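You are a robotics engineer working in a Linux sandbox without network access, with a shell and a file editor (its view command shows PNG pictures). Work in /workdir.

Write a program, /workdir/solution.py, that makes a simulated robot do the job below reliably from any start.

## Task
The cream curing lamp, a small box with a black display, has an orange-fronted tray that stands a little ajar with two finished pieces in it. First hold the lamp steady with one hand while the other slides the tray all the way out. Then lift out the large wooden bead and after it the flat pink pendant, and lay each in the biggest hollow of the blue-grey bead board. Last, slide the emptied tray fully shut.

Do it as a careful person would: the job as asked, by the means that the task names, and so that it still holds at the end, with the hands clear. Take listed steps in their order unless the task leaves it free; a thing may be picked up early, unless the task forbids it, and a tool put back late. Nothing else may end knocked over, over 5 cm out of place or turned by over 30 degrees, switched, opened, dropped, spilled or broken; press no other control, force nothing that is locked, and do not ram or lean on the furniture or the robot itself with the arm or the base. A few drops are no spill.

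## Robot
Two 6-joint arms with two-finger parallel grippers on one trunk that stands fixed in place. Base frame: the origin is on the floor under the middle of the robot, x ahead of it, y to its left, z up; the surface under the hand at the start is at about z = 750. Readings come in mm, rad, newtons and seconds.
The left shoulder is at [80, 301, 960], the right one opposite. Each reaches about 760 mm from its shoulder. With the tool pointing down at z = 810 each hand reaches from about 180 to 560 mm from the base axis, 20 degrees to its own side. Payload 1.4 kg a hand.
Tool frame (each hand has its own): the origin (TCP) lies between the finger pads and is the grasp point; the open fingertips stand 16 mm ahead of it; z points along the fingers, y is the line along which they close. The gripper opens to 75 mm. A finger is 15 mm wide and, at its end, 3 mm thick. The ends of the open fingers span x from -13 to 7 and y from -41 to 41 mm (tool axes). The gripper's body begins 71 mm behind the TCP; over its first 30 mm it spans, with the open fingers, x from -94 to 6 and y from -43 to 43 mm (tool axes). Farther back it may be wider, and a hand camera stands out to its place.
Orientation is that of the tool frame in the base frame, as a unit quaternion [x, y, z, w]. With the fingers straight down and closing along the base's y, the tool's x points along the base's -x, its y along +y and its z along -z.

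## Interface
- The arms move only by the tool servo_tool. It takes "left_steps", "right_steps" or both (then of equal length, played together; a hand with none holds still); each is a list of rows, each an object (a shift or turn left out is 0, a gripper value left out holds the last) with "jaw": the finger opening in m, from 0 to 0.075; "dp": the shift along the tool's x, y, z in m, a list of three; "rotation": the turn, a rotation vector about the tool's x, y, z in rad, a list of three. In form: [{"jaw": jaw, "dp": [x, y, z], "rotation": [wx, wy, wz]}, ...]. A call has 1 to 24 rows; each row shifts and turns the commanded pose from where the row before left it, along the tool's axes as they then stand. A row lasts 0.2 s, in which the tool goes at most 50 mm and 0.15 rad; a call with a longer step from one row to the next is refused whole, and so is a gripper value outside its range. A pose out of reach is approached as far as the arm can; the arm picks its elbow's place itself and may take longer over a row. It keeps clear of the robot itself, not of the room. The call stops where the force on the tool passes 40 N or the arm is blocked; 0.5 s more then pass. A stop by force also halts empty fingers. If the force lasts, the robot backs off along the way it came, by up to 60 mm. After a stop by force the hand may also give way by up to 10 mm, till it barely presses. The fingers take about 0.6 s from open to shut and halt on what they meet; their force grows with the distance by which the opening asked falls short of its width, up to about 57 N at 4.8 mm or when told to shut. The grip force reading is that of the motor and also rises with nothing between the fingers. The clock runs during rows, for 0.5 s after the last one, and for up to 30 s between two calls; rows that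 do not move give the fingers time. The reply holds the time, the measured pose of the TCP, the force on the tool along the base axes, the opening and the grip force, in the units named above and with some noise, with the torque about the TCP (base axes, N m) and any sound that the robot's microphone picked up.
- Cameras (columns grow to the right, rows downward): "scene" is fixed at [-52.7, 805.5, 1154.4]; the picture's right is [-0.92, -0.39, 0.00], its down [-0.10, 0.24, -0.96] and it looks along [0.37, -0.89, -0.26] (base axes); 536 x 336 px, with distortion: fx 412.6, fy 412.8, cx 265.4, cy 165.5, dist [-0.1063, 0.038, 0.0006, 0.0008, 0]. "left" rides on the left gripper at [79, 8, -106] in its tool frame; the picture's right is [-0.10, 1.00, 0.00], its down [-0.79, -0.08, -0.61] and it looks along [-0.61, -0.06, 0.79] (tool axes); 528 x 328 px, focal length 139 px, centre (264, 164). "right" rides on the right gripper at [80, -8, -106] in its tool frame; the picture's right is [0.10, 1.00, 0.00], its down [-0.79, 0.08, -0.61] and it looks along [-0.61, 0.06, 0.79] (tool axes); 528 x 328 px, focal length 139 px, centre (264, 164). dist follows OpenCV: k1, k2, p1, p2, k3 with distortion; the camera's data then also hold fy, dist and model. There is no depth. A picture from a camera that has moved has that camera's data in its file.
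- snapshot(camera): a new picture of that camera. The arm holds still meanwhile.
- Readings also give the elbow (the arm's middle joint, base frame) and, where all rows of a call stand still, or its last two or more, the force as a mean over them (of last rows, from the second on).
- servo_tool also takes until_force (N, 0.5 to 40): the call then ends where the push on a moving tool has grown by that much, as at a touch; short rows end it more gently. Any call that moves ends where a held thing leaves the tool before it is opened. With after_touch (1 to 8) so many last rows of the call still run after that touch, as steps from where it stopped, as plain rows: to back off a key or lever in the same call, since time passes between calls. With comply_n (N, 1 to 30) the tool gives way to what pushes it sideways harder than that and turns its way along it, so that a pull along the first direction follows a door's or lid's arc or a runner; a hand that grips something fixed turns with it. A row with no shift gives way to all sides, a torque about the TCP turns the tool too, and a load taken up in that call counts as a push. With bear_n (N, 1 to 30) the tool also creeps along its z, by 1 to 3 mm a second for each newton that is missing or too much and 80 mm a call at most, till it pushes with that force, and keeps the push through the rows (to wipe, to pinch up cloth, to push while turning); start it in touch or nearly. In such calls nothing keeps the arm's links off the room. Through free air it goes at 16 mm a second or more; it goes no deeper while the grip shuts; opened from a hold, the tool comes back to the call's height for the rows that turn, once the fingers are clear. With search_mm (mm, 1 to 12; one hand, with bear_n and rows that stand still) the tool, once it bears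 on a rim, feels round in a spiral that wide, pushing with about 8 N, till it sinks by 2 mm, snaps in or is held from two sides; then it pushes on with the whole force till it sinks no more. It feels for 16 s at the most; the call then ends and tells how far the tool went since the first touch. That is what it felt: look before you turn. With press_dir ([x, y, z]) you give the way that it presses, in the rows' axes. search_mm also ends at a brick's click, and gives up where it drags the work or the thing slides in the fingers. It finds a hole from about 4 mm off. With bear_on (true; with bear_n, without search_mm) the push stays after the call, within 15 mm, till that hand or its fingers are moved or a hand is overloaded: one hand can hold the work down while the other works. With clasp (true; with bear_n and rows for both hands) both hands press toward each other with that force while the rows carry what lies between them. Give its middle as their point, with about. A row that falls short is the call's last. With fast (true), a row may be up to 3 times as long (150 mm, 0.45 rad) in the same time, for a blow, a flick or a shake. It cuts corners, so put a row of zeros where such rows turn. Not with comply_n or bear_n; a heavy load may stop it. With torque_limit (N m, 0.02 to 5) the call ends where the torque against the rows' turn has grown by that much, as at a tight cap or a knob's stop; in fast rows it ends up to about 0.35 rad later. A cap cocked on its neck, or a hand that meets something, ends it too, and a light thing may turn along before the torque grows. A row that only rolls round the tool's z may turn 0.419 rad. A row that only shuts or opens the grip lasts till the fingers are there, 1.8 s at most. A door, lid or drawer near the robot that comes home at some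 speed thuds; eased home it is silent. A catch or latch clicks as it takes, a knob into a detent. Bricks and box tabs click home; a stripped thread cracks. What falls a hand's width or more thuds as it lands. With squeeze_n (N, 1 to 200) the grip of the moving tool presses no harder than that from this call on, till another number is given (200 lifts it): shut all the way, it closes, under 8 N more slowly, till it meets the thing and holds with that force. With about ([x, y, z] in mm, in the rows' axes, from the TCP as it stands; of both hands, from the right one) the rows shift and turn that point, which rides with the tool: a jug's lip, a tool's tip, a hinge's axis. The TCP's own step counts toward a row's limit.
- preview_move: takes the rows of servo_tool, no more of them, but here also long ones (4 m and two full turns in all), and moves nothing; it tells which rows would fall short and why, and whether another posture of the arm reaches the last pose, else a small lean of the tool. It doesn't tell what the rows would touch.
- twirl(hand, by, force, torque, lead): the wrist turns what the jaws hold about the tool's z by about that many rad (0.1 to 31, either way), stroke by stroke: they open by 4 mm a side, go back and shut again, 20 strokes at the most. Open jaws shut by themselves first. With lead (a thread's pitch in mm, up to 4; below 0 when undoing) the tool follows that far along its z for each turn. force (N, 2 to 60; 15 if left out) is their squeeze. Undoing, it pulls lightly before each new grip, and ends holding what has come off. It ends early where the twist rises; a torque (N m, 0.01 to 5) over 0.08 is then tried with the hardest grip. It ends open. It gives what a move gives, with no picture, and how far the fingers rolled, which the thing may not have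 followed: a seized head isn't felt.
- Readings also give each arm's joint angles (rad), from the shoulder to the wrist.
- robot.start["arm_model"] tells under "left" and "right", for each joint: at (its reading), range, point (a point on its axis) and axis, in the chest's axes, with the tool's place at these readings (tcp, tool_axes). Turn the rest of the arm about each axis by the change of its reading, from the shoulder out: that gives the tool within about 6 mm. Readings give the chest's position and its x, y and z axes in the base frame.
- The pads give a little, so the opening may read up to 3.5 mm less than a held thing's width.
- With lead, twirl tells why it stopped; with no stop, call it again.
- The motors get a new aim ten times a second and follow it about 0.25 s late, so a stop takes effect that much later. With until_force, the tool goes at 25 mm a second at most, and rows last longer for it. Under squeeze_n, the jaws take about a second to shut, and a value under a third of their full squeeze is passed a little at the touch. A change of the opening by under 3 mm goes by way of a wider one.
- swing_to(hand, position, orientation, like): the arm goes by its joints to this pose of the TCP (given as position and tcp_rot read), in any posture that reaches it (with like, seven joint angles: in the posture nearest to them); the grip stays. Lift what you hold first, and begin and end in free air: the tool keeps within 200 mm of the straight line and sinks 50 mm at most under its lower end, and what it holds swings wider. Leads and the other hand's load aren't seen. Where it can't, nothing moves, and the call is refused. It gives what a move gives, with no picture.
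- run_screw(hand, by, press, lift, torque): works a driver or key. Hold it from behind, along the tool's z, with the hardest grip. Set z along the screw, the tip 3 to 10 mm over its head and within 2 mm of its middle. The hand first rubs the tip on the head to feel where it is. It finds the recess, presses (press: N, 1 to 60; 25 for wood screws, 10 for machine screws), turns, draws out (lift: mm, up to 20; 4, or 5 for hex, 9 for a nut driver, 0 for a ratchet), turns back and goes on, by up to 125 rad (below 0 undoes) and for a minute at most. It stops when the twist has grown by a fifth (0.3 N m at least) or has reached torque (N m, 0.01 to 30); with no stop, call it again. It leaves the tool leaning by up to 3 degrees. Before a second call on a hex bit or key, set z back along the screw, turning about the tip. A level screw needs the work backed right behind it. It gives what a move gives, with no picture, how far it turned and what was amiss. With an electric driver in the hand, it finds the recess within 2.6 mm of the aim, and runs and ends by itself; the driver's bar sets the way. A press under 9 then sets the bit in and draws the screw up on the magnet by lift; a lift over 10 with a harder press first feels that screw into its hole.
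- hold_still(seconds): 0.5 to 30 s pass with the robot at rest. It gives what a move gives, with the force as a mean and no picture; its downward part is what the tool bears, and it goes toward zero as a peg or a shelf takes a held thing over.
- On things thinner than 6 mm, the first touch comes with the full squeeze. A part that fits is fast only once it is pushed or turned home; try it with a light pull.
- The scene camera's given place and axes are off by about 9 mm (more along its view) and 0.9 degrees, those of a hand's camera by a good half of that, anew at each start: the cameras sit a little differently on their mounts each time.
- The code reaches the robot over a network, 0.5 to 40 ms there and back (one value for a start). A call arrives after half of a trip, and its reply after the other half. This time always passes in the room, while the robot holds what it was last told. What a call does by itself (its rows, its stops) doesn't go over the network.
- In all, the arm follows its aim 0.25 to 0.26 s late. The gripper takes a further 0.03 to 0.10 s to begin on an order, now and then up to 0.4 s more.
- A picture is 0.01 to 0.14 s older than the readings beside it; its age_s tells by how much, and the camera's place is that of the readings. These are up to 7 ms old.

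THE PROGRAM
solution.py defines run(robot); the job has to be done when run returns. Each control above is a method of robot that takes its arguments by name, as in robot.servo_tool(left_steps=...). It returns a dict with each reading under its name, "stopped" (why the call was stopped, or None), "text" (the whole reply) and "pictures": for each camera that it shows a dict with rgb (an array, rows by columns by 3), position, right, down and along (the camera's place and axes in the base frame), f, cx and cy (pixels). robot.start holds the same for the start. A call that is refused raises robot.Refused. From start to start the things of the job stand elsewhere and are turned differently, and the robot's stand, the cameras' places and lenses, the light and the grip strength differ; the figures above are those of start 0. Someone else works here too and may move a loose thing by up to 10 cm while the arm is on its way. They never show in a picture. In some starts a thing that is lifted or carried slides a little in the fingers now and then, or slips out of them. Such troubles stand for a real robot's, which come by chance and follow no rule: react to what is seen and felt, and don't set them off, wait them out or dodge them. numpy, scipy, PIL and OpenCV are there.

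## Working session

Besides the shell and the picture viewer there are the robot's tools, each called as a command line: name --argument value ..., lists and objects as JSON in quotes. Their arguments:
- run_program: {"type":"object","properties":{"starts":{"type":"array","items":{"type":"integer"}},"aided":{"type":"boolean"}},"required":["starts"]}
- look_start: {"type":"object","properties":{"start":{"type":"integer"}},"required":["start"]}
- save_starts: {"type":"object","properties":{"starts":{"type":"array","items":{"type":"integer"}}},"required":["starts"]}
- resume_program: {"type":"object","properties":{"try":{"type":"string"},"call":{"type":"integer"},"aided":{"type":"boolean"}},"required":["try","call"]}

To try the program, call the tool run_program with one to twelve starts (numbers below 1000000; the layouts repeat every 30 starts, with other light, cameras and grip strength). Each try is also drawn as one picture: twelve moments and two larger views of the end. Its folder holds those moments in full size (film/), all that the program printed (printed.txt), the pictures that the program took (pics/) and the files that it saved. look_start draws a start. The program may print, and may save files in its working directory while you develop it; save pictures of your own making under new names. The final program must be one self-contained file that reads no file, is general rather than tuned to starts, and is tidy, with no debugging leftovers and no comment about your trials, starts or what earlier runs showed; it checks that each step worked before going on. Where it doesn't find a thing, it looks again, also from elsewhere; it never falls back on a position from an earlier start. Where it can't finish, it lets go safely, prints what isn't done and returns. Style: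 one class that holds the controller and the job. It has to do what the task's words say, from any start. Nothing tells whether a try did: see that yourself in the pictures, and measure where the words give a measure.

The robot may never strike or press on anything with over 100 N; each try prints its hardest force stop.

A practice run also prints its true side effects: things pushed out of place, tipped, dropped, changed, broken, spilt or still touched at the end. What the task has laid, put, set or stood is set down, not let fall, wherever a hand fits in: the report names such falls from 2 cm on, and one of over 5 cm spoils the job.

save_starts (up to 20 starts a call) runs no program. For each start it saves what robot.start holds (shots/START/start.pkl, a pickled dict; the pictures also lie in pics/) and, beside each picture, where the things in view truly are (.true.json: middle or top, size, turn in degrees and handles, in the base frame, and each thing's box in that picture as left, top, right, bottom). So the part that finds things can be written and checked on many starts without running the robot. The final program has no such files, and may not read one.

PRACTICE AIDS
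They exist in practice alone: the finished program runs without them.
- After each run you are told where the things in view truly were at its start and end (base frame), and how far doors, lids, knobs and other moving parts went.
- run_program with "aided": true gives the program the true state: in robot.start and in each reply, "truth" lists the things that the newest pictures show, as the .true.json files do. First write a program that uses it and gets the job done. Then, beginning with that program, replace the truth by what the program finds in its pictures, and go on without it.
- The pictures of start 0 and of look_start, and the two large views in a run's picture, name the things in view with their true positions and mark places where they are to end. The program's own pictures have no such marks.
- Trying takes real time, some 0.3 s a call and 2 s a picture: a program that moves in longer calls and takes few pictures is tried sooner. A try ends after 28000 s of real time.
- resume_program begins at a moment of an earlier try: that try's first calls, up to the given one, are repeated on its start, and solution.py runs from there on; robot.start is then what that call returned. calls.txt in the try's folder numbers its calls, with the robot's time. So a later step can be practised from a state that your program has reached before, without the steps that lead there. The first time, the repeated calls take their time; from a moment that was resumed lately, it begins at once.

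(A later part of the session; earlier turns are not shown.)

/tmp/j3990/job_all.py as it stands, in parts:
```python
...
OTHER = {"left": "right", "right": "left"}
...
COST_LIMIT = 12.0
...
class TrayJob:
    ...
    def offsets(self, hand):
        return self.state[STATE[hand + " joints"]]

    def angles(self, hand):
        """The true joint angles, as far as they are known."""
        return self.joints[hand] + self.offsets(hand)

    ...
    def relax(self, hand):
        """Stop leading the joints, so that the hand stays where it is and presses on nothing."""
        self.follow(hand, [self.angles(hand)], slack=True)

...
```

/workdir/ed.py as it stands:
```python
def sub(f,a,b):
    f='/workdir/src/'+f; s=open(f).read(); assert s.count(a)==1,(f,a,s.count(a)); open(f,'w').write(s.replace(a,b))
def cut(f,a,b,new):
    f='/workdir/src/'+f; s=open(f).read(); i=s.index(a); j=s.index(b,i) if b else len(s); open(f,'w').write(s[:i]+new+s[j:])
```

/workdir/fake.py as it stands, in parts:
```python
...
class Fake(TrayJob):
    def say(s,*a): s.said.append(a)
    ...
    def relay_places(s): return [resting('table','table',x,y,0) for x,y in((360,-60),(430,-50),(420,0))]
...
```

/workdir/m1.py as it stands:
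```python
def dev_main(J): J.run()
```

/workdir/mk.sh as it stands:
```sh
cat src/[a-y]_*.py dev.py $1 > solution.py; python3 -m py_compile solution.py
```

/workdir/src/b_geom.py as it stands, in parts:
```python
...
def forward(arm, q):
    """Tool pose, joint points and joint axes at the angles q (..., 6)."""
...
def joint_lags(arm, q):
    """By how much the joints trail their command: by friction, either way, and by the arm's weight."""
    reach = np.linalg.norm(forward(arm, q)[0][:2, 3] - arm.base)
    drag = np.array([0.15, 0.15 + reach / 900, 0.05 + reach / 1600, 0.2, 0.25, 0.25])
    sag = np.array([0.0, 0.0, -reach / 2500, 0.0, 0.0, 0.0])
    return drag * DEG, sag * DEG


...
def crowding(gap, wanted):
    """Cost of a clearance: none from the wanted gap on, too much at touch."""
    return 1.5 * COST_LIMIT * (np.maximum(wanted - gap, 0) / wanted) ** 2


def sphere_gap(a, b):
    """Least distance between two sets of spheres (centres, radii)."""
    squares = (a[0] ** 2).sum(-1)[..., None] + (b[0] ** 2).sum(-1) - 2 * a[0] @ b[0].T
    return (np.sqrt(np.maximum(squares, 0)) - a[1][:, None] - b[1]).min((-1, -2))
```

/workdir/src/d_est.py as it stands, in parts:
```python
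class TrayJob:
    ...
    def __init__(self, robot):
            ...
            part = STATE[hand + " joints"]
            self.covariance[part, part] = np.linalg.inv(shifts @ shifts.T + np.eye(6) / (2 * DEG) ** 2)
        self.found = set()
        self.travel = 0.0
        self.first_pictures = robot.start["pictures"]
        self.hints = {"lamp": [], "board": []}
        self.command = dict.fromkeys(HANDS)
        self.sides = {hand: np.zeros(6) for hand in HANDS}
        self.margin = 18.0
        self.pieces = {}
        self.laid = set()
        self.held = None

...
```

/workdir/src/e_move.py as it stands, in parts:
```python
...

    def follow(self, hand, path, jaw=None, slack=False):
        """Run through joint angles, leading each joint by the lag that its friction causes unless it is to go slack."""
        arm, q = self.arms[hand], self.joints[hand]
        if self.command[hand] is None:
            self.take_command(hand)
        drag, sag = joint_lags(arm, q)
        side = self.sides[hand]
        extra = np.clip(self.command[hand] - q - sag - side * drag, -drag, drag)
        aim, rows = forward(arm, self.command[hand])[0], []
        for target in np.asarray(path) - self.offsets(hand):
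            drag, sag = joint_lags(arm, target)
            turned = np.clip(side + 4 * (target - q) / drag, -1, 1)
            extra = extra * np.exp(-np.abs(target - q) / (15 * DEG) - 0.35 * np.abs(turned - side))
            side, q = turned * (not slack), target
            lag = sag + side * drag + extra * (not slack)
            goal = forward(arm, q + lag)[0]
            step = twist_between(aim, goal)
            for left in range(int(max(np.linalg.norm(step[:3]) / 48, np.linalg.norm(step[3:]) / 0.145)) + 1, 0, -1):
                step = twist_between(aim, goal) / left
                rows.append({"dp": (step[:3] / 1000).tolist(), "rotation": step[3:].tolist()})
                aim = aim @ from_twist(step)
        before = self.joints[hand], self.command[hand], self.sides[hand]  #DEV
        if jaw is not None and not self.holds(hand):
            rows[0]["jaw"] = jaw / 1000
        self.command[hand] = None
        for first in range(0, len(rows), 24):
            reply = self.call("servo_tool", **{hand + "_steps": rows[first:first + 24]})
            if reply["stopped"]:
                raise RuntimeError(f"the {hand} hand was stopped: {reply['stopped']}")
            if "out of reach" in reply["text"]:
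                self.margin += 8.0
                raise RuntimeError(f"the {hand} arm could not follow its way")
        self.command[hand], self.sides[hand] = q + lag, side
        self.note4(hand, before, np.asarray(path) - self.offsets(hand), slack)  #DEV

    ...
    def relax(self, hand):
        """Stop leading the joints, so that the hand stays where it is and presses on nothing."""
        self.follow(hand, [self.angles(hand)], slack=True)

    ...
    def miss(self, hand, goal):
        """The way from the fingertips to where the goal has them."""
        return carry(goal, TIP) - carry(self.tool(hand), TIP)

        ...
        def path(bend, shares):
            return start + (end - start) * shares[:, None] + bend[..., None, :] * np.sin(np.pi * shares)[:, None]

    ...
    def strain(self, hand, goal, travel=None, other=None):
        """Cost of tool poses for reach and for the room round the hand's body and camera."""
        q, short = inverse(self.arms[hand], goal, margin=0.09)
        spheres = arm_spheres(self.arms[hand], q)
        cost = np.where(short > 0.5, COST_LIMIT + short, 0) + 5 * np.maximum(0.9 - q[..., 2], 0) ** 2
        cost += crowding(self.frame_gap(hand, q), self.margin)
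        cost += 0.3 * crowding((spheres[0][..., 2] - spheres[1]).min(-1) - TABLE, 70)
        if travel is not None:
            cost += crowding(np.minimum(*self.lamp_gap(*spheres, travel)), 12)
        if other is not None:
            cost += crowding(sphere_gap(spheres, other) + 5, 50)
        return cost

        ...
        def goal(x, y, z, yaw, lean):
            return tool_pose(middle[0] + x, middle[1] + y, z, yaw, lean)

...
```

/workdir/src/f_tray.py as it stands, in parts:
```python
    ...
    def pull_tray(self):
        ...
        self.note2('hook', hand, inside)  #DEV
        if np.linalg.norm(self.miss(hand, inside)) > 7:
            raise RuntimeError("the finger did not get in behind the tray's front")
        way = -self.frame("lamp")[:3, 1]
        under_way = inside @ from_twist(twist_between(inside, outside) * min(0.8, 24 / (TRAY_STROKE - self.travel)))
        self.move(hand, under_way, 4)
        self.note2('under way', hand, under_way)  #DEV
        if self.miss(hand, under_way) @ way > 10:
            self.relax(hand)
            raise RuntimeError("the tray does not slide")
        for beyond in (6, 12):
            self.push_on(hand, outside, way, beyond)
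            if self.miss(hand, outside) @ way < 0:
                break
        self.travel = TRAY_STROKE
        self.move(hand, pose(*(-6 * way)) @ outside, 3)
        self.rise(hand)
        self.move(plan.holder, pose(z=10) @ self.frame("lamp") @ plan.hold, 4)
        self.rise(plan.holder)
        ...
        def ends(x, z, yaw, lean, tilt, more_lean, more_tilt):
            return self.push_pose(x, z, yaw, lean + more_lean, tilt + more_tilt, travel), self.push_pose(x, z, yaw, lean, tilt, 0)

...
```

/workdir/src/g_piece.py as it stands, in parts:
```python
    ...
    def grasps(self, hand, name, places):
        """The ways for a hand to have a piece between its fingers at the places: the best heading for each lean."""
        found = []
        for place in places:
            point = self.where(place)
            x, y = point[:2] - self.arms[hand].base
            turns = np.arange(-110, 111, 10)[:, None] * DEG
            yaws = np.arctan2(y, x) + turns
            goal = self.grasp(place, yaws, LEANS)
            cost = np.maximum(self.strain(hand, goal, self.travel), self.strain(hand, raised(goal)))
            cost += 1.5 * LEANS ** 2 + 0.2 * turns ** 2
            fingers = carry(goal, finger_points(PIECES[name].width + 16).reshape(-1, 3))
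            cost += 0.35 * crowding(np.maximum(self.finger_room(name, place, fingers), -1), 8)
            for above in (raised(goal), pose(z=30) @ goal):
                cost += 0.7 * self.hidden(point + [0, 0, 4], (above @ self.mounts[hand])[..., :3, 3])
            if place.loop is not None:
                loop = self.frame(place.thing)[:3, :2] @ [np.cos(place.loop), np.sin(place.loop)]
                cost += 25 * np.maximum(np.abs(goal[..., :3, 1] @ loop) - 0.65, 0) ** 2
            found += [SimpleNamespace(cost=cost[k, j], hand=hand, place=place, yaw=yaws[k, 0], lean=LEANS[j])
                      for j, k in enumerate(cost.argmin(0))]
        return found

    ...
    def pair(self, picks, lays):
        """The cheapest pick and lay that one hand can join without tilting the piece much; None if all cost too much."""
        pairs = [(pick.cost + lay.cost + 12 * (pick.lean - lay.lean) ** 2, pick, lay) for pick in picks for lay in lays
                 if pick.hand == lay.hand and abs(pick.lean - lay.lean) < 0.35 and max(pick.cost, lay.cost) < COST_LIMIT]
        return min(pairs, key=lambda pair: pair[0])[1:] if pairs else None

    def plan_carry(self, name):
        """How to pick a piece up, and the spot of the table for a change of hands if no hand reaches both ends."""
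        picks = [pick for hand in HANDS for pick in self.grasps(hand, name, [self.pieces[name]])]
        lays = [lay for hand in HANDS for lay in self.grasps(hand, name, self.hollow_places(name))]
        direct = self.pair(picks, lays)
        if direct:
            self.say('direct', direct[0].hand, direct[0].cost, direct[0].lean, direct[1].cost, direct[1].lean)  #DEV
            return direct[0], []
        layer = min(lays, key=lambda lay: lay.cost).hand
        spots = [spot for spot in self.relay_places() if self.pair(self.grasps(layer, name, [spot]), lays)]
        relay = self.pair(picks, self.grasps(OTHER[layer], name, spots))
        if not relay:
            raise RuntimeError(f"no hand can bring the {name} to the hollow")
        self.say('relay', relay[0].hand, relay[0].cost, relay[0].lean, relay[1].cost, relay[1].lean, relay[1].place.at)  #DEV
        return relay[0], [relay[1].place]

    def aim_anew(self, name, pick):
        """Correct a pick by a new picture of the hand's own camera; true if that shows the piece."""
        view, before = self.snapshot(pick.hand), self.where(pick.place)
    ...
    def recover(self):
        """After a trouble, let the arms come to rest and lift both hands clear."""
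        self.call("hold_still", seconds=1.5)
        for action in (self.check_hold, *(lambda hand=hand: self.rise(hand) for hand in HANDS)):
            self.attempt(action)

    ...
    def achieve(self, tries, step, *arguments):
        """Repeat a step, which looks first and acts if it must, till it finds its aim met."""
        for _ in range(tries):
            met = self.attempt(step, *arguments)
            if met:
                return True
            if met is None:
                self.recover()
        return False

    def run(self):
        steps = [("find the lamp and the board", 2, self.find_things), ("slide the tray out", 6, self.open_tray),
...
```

```bash
cd /workdir && cp -r src src_bak3 && cat > e6.py <<'EOF'
from ed import *
sub('e_move.py','''    def follow(self, hand, path, jaw=None, slack=False):
        """Run through joint angles, leading each joint by the lag that its friction causes unless it is to go slack."""''',
'''    def follow(self, hand, path, jaw=None, lead=1.0):
        """Run through joint angles, leading each joint by that share of the lag that its friction causes."""''')
sub('e_move.py','''            side, q = turned * (not slack), target
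            lag = sag + side * drag + extra * (not slack)
''','''            side, q = turned * lead, target
            lag = sag + side * drag + extra * lead
''')
sub('e_move.py','''                self.margin += 8.0
                raise RuntimeError(f"the {hand} arm could not follow its way")
''','''                self.margin += 0.0 if "other arm" in reply["text"] else 8.0
                if np.linalg.norm(self.miss(hand, forward(arm, path[-1])[0])) > 15:
                    raise RuntimeError(f"the {hand} arm could not follow its way")
                return
''')
sub('e_move.py','self.offsets(hand), slack)  #DEV','self.offsets(hand), lead < 1)  #DEV')
sub('e_move.py','''"""Stop leading the joints, so that the hand stays where it is and presses on nothing."""
        self.follow(hand, [self.angles(hand)], slack=True)''','''"""Lead the joints by less than their friction, so that the hand stays where it is and presses on nothing."""
        self.follow(hand, [self.angles(hand)], lead=0.4)''')
sub('e_move.py','crowding(sphere_gap(spheres, other) + 5, 50)','crowding(sphere_gap(spheres, other) + 15, 80)')
sub('b_geom.py','drag = np.array([0.15, 0.15 + reach / 900','drag = np.array([0.2, 0.15 + reach / 900')
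sub('g_piece.py','cost += 25 * np.maximum(np.abs(goal[..., :3, 1] @ loop) - 0.65, 0) ** 2','cost += 120 * np.maximum(np.abs(goal[..., :3, 1] @ loop) - 0.7, 0) ** 2')
EOF
python3 e6.py; cat t5.py; cat fake.py | head -80
```

```text
from offline import *
from cam import load
np.set_printoptions(precision=2)
def setup(s):
    d,T=load(s); F=true_frames(T); J=TrayJob(SimpleNamespace(start=d))
    for k in F: J.state[STATE[k]][:4]=*F[k][:3,3],np.arctan2(F[k][1,0],F[k][0,0]); J.found.add(k)
    if 'board' not in F:
        w=tr(T,'near bead board big well'); f=pose(*w['top'][:2],750,w['yaw']*DEG)@pose(y=-44.8); J.state[STATE['board']][:4]=*f[:3,3],w['yaw']*DEG; J.found.add('board')
    J.travel=tr(T,'uv lamp tray')['now']; return J,T
if __name__=='__main__':
  for s in map(int,sys.argv[1:]):
    J,T=setup(s); t=time.time()
    try:
        p=J.plan_opening(); o='%.1f %s'%(p.cost,p.puller[0])
    except RuntimeError as e: o=str(e)
    J.travel=95; S=[]; J.say=lambda *a:S.append('%.1f'%a[1])
    try: J.plan_shutting()
    except RuntimeError as e: S.append(str(e))
    J.pieces={'bead':resting('tray','lamp',-22,-117,14),'pendant':resting('tray','lamp',15,-115,14)}; J.pieces['pendant'].loop=np.pi/2
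    line=f'{s} open {o} shut {S}'
    for name in PIECES:
        picks=[p for h in HANDS for p in J.grasps(h,name,[J.pieces[name]])]; lays=[p for h in HANDS for p in J.grasps(h,name,J.hollow_places(name))]
        d=J.pair(picks,lays)
        line+=f' | {name} '+' '.join('%.1f'%min(p.cost for p in L if p.hand==h) for L in (picks,lays) for h in HANDS)+(' => %s %.1f/%.1f %.1f/%.1f'%(d[0].hand[0],d[0].cost,d[0].lean,d[1].cost,d[1].lean) if d else ' RELAY')
        J.pieces[name]=(d[1] if d else min(lays,key=lambda l:l.cost)).place
    print(line,'t%.1f'%(time.time()-t))
"""kinematic dry run of the whole job with the true places"""
from offline import *
from t5 import setup
class Fake(TrayJob):
    def say(s,*a): s.said.append(a)
    def call(s,name,**k):
        s.calls+=1
        for h in HANDS:
            for w in k.get(h+'_steps',[]):
                if 'jaw' in w: s.jaws[h]=max(w['jaw']*1000,PIECES[s.cur].width-1.5 if 'squeeze_n' in k else 0)
                if 'dp' in w:
                    s.cmd[h]=s.cmd.get(h,forward(s.arms[h],s.joints[h])[0])@from_twist(np.r_[np.array(w['dp'])*1000,w['rotation']])
                    s.joints[h]=inverse(s.arms[h],s.cmd[h],s.joints[h])[0]; s.t+=.2
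                    s.gap=min(s.gap,sphere_gap(*(arm_spheres(s.arms[x],s.joints[x]) for x in HANDS))); s.fg=min(s.fg,s.frame_gap(h,s.joints[h]))
        s.t+=.6
        return {'stopped':None,'text':''}
    def snapshot(s,c): return SimpleNamespace(camera=c,joints=s.joints.get(c))
    def observe(s,view,thing,search=True):
        if view.camera in HANDS and thing=='lamp': s.blind.append(float(s.blindness(view.camera,s.tool(view.camera),carry(s.frame('lamp'),LAMP_MARKS))))
        return SimpleNamespace(sure=True,travel=s.travel)
    def see_piece(s,view,name,near,radius): return s.pieces.get(name)
    def aim_anew(s,name,pick): s.cur=name; return True
    def hold_lamp(s,hand,hold):
        try: TrayJob.hold_lamp(s,hand,hold)
        except RuntimeError as e:
            if 'rest on' not in str(e): raise
            s.move(hand,s.frame('lamp')@hold)
    def find_things(s):
        s.inspect('board')
        for h in('right','left'): s.inspect('lamp',[h])
        return True
    def open_tray(s):
        r=TrayJob.open_tray(s)
        if r: s.pieces={'bead':resting('tray','lamp',-22,-117,14),'pendant':resting('tray','lamp',15,-115,14)}; s.pieces['pendant'].loop=np.pi/2
        return r
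    def relay_places(s): return [resting('table','table',x,y,0) for x,y in((360,-60),(430,-50),(420,0))]
job_all.joint_lags=lambda arm,q:(np.full(6,1e-5),np.zeros(6))
for st in map(int,sys.argv[1:]):
    J,T=setup(st); J.__class__=Fake; J.robot.Refused=KeyError; J.said=[]; J.calls=0; J.cmd={}; J.t=0; J.gap=J.fg=999; J.blind=[]; t=time.time()
    print(st,end=' '); J.run()
    print('   calls',J.calls,'t%.0f cpu%.0f gap %.0f frame %.0f'%(J.t,time.time()-t,J.gap,J.fg),'|',*[' '.join('%.1f'%x if isinstance(x,float) else x[:5] for x in a if isinstance(x,(str,float)))+';' for a in J.said if a[0]!='bend' or a[3]>1.5],'blind',sum(b>.3 for b in J.blind),flush=True)
```

```bash
cd /workdir && cat offline.py | head -30; sh mk.sh m1.py; (python3 t5.py $(seq 0 14) > /tmp/a.txt &  python3 t5.py $(seq 15 29) > /tmp/b.txt; wait); cat /tmp/a.txt /tmp/b.txt
```

```text
import sys,pickle,glob,os,time,json
import numpy as np, cv2
from types import SimpleNamespace
from mont import mont
np.set_printoptions(suppress=True,precision=1,linewidth=220)
src=''.join(open(f).read() for f in sorted(glob.glob('/workdir/src/[a-y]_*.py')))
os.makedirs(f'/tmp/j{os.getpid()}',exist_ok=True); open(f'/tmp/j{os.getpid()}/job_all.py','w').write(src); sys.path.insert(0,f'/tmp/j{os.getpid()}')
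from job_all import *
import job_all
def tr(T,n): return [t for t in T if t['name']==n][0]
def true_frames(T):
    out={}
    for k,n in(('lamp','uv resin lamp'),('board','near bead board')):
        t=[t for t in T if t['name']==n]
        if t: out[k]=pose(*t[0]['centre'][:2],750,t[0]['yaw']*DEG)
    return out
def err(J,k,F):
    v=J.state[STATE[k]]; return np.r_[v[:3]-F[k][:3,3],wrap(v[3]-np.arctan2(F[k][1,0],F[k][0,0]))/DEG,v[4:]/DEG]
def draw(view,fits,s=2):
    im=view.picture['rgb'].copy(); im[view.free<.5]=(im[view.free<.5]*.6+[60,0,0]).astype(np.uint8)
    im=cv2.resize(im,None,fx=s,fy=s,interpolation=cv2.INTER_CUBIC)
    for thing,f in fits:
        eye=local(f.frame,(0,0,0)); O=[o for _,o,_ in (lamp_outline if thing=='lamp' else board_outline)(eye,True)]
        if f.travel is not None: O.append(panel_outline(eye,f.travel))
        for x in (project(view.picture,carry(f.frame,np.vstack(O)[:,:3]))+.5)*s:
            if abs(x).max()<5000: cv2.circle(im,(int(x[0]),int(x[1])),1,(0,255,0),-1)
    return im
def replay(run):
    log=pickle.load(open(f'/workdir/runs/{run}/log.pkl','rb'))
    J=TrayJob(SimpleNamespace(start=log[0][2]))
0 open 2.0 r shut ['0.7', '8.8'] | bead 0.4 3.3 46.8 0.2 => r 3.3/0.6 0.5/0.5 | pendant 0.9 9.8 61.4 0.2 => r 9.8/0.5 0.2/0.4 t3.4
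1 open 1.4 l shut ['8.5', '12.7'] | bead 0.5 14.3 0.5 0.0 => l 0.5/0.4 0.5/0.5 | pendant 0.8 31.7 1.7 0.0 => l 0.8/0.3 1.9/0.5 t3.5
2 open 0.6 l shut ['0.5', '5.3'] | bead 0.2 0.5 72.0 0.0 => r 0.5/0.3 0.1/0.3 | pendant 0.9 0.9 73.4 0.1 => r 0.9/0.3 0.2/0.3 t3.2
3 open 0.6 l shut ['0.4', '83.8'] | bead 0.0 117.5 0.5 0.5 => l 0.2/0.4 0.5/0.5 | pendant 1.1 86.3 1.3 0.5 => l 1.2/0.4 1.3/0.6 t3.0
4 open 0.8 l shut ['0.5', '0.8'] | bead 0.3 0.0 35.9 0.0 => r 0.0/0.1 0.0/0.1 | pendant 0.8 1.0 36.7 0.1 => r 1.0/0.2 0.3/0.1 t3.4
5 open 1.6 l shut ['1.7', '14.1'] | bead 0.7 0.8 185.7 0.0 => r 0.8/0.3 0.2/0.3 | pendant 2.6 0.8 224.0 1.6 => r 1.0/0.2 1.6/-0.1 t3.3
6 open 0.5 r shut ['0.6', '0.5'] | bead 0.1 0.2 0.2 0.0 => r 0.2/0.1 0.0/0.1 | pendant 0.9 0.9 0.2 0.1 => r 0.9/0.3 0.2/0.3 t3.6
7 open 3.4 l shut ['0.5', '1.8'] | bead 0.2 49.8 95.2 0.3 RELAY | pendant 0.8 29.7 99.9 1.1 RELAY t3.4
8 open 0.6 r shut ['0.8', '0.6'] | bead 0.2 0.2 0.5 0.0 => r 0.2/0.2 0.1/0.2 | pendant 0.9 0.9 0.5 0.0 => r 0.9/0.3 0.2/0.3 t3.7
9 open 0.4 r shut ['0.6', '0.6'] | bead 0.2 0.5 0.2 0.0 => r 0.5/-0.0 0.0/-0.0 | pendant 0.9 0.8 0.8 0.0 => r 0.8/0.3 0.2/0.3 t3.9
10 open 1.2 l shut ['0.5', '0.4'] | bead 0.3 0.0 121.4 0.0 => r 0.0/0.1 0.0/0.1 | pendant 0.8 1.2 123.1 0.0 => r 1.3/0.2 0.1/0.2 t3.7
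11 open 0.4 r shut ['0.7', '0.6'] | bead 0.4 0.9 0.5 0.1 => r 0.9/0.3 0.1/0.3 | pendant 0.9 0.8 1.7 0.1 => r 0.8/0.3 0.1/0.3 t4.0
12 open 2.7 l shut ['0.6', '13.6'] | bead 0.2 111.6 75.0 0.1 RELAY | pendant 0.9 76.9 130.8 0.2 RELAY t3.5
13 open 0.6 l shut ['0.6', '93.1'] | bead 0.1 109.0 83.5 0.1 RELAY | pendant 0.9 105.1 124.2 0.3 RELAY t3.3
14 open 1.4 r shut ['0.7', '0.4'] | bead 0.1 1.9 123.0 0.5 => r 1.9/0.3 0.8/0.4 | pendant 1.0 0.7 123.0 1.2 => r 0.9/0.4 1.2/0.6 t3.6
15 open 0.5 l shut ['0.4', '12.7'] | bead 0.0 1.2 1.5 0.0 => r 1.2/0.4 0.2/0.4 | pendant 1.0 0.8 1.5 0.0 => r 0.8/0.3 0.2/0.3 t3.4
16 open 2.5 r shut ['0.6', '0.7'] | bead 0.2 4.4 49.9 0.0 => r 4.4/0.6 0.5/0.5 | pendant 0.8 2.0 100.2 0.0 => r 2.0/0.4 0.2/0.4 t3.5
17 open 0.6 l shut ['0.4', '10.8'] | bead 0.0 0.7 40.9 0.2 => r 0.7/0.4 0.2/0.4 | pendant 1.1 0.9 76.0 0.3 => r 0.9/0.3 0.3/0.4 t3.3
18 open 2.3 r shut ['0.6', '0.8'] | bead 0.1 2.1 0.6 0.0 => l 0.5/0.4 0.6/0.5 | pendant 0.9 0.9 1.7 0.0 => r 0.9/0.4 0.2/0.4 t3.5
19 open 2.5 r shut ['0.6', '0.7'] | bead 0.2 1.1 1.2 0.0 => r 1.1/0.5 0.2/0.4 | pendant 0.8 1.0 1.2 0.0 => r 1.0/0.4 0.2/0.3 t3.6
20 open 0.5 l shut ['0.4', '1.8'] | bead 0.0 0.3 30.1 0.0 => r 0.3/0.1 0.0/0.1 | pendant 1.0 0.8 31.6 0.1 => r 0.8/0.2 0.1/0.1 t3.3
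21 open 0.5 r shut ['3.1', '0.7'] | bead 0.3 0.1 129.5 0.7 => r 0.4/0.4 0.7/0.5 | pendant 7.1 0.9 129.6 1.2 => r 1.0/0.4 1.2/0.6 t3.6
22 open 0.9 l shut ['0.6', '2.1'] | bead 0.0 0.4 55.0 0.1 => r 0.4/0.2 0.1/0.2 | pendant 1.0 0.8 57.3 0.2 => r 0.8/0.2 0.2/0.2 t3.4
23 open 0.9 l shut ['0.6', '1.6'] | bead 0.0 0.4 103.5 0.1 => r 0.4/0.1 0.2/-0.0 | pendant 1.0 0.8 154.1 6.0 => r 1.2/0.1 6.0/-0.1 t3.6
24 open 0.5 l shut ['0.5', '67.0'] | bead 0.0 40.4 0.1 0.0 => l 0.2/0.3 0.1/0.3 | pendant 1.1 32.9 0.4 0.1 => l 1.2/0.4 0.4/0.4 t3.5
25 open 3.0 l shut ['0.6', '1.0'] | bead 0.3 3.2 118.3 0.1 => r 3.2/0.6 0.5/0.5 | pendant 0.8 8.2 118.6 0.2 => r 8.2/0.5 0.2/0.4 t3.8
26 open 0.5 r shut ['0.6', '0.6'] | bead 0.1 0.3 0.1 0.0 => r 0.3/0.1 0.0/0.1 | pendant 0.9 0.8 0.2 0.1 => r 0.8/0.3 0.2/0.3 t3.9
27 open 0.5 l shut ['0.4', '11.8'] | bead 0.0 0.6 112.7 0.0 => r 0.6/0.3 0.2/0.3 | pendant 1.1 0.8 113.0 0.2 => r 0.8/0.2 0.5/0.2 t3.8
28 open 3.6 l shut ['0.6', '0.8'] | bead 0.4 1.3 1.2 0.0 => r 1.3/0.5 0.2/0.4 | pendant 0.8 2.4 41.5 0.0 => r 2.4/0.4 0.2/0.4 t3.7
29 open 0.4 r shut ['0.5', '0.5'] | bead 0.2 0.1 0.7 0.0 => r 0.1/0.1 0.0/0.1 | pendant 0.9 0.9 1.2 0.2 => r 0.9/0.3 0.2/0.3 t3.7
```

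```bash
cd /workdir && cat > e7.py <<'EOF'
from ed import *
cut('g_piece.py','''        direct = self.pair(picks, lays)''','''    def aim_anew''','''        direct = self.pair(picks, lays)
        if direct is None or direct[0].cost > COST_LIMIT / 2 and self.pieces[name].on == "tray":
            layer = min(lays, key=lambda lay: lay.cost).hand
            spots = [spot for spot in self.relay_places() if self.pair(self.grasps(layer, name, [spot]), lays)]
            relay = self.pair(picks, self.grasps(OTHER[layer], name, spots))
            if relay and (direct is None or relay[0].cost + relay[1].cost < direct[0].cost):
                self.say('relay', relay[0].hand, relay[0].cost, relay[0].lean, relay[1].cost, relay[1].lean, relay[1].place.at)  #DEV
                return relay[0], [relay[1].place]
        if direct is None:
            raise RuntimeError(f"no hand can bring the {name} to the hollow")
        self.say('direct', direct[0].hand, direct[0].cost, direct[0].lean, direct[1].cost, direct[1].lean)  #DEV
        return direct[0], []

''')
sub('g_piece.py','and the spot of the table for a change of hands if no hand reaches both ends."""','and the spot of the table for a change of hands if no hand reaches both ends well."""')
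sub('f_tray.py','''            self.relax(hand)
            raise RuntimeError("the tray does not slide")''','''            self.relax(hand)
            self.jams += 1
            raise RuntimeError("the tray does not slide")''')
sub('g_piece.py','''            if met is None:
                self.recover()
        return False''','''            if met is None:
                self.recover()
            if self.jams > 1:
                break
        return False''')
sub('d_est.py','''        self.margin = 18.0
''','''        self.margin = 18.0
        self.jams = 0
''')
EOF
python3 e7.py; sh mk.sh m1.py; (python3 fake.py 0 23 25 > /tmp/a.txt &  python3 fake.py 7 16 28 > /tmp/b.txt; wait); cat /tmp/a.txt /tmp/b.txt
```

```text
0 The job is done.
   calls 111 t244 cpu9 gap 44 frame 19 | plan 2.4 right 0.1; direc right 3.3 0.6 0.5 0.5; relay left 0.9 0.3 0.1 0.3; direc right 0.3 0.4 0.2 0.4; shut  0.8 left; shut  4.3 right; blind 7
23 The job is done.
   calls 93 t220 cpu8 gap 58 frame 8 | plan 1.1 left 0.4; direc right 0.4 0.1 0.2 -0.0; direc right 1.2 0.1 6.0 -0.1; shut  0.7 left; shut  3.1 right; blind 8
25 The job is done.
   calls 111 t261 cpu10 gap 61 frame 85 | plan 2.8 left 0.6; direc right 3.2 0.6 0.5 0.5; relay left 0.8 0.3 0.1 0.3; direc right 0.1 0.3 0.3 0.3; shut  0.5 left; shut  1.3 right; blind 8
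7 The job is done.
   calls 126 t280 cpu10 gap 63 frame 73 | plan 3.2 left 0.7; relay left 0.2 0.1 0.0 0.1; direc right 0.3 0.4 0.3 0.4; relay left 0.8 0.3 0.1 0.3; direc right 0.3 0.4 1.1 0.5; shut  0.4 left; shut  2.0 right; blind 8
16 The job is done.
   calls 92 t223 cpu8 gap 58 frame 85 | plan 2.7 right 0.3; direc right 4.4 0.6 0.5 0.5; direc right 2.0 0.4 0.2 0.4; shut  0.6 left; shut  0.8 right; blind 8
28 The job is done.
   calls 88 t213 cpu8 gap 62 frame 85 | plan 3.4 left 0.7; direc right 1.3 0.5 0.2 0.4; direc right 2.4 0.4 0.2 0.4; shut  0.5 left; shut  0.9 right; blind 6
```

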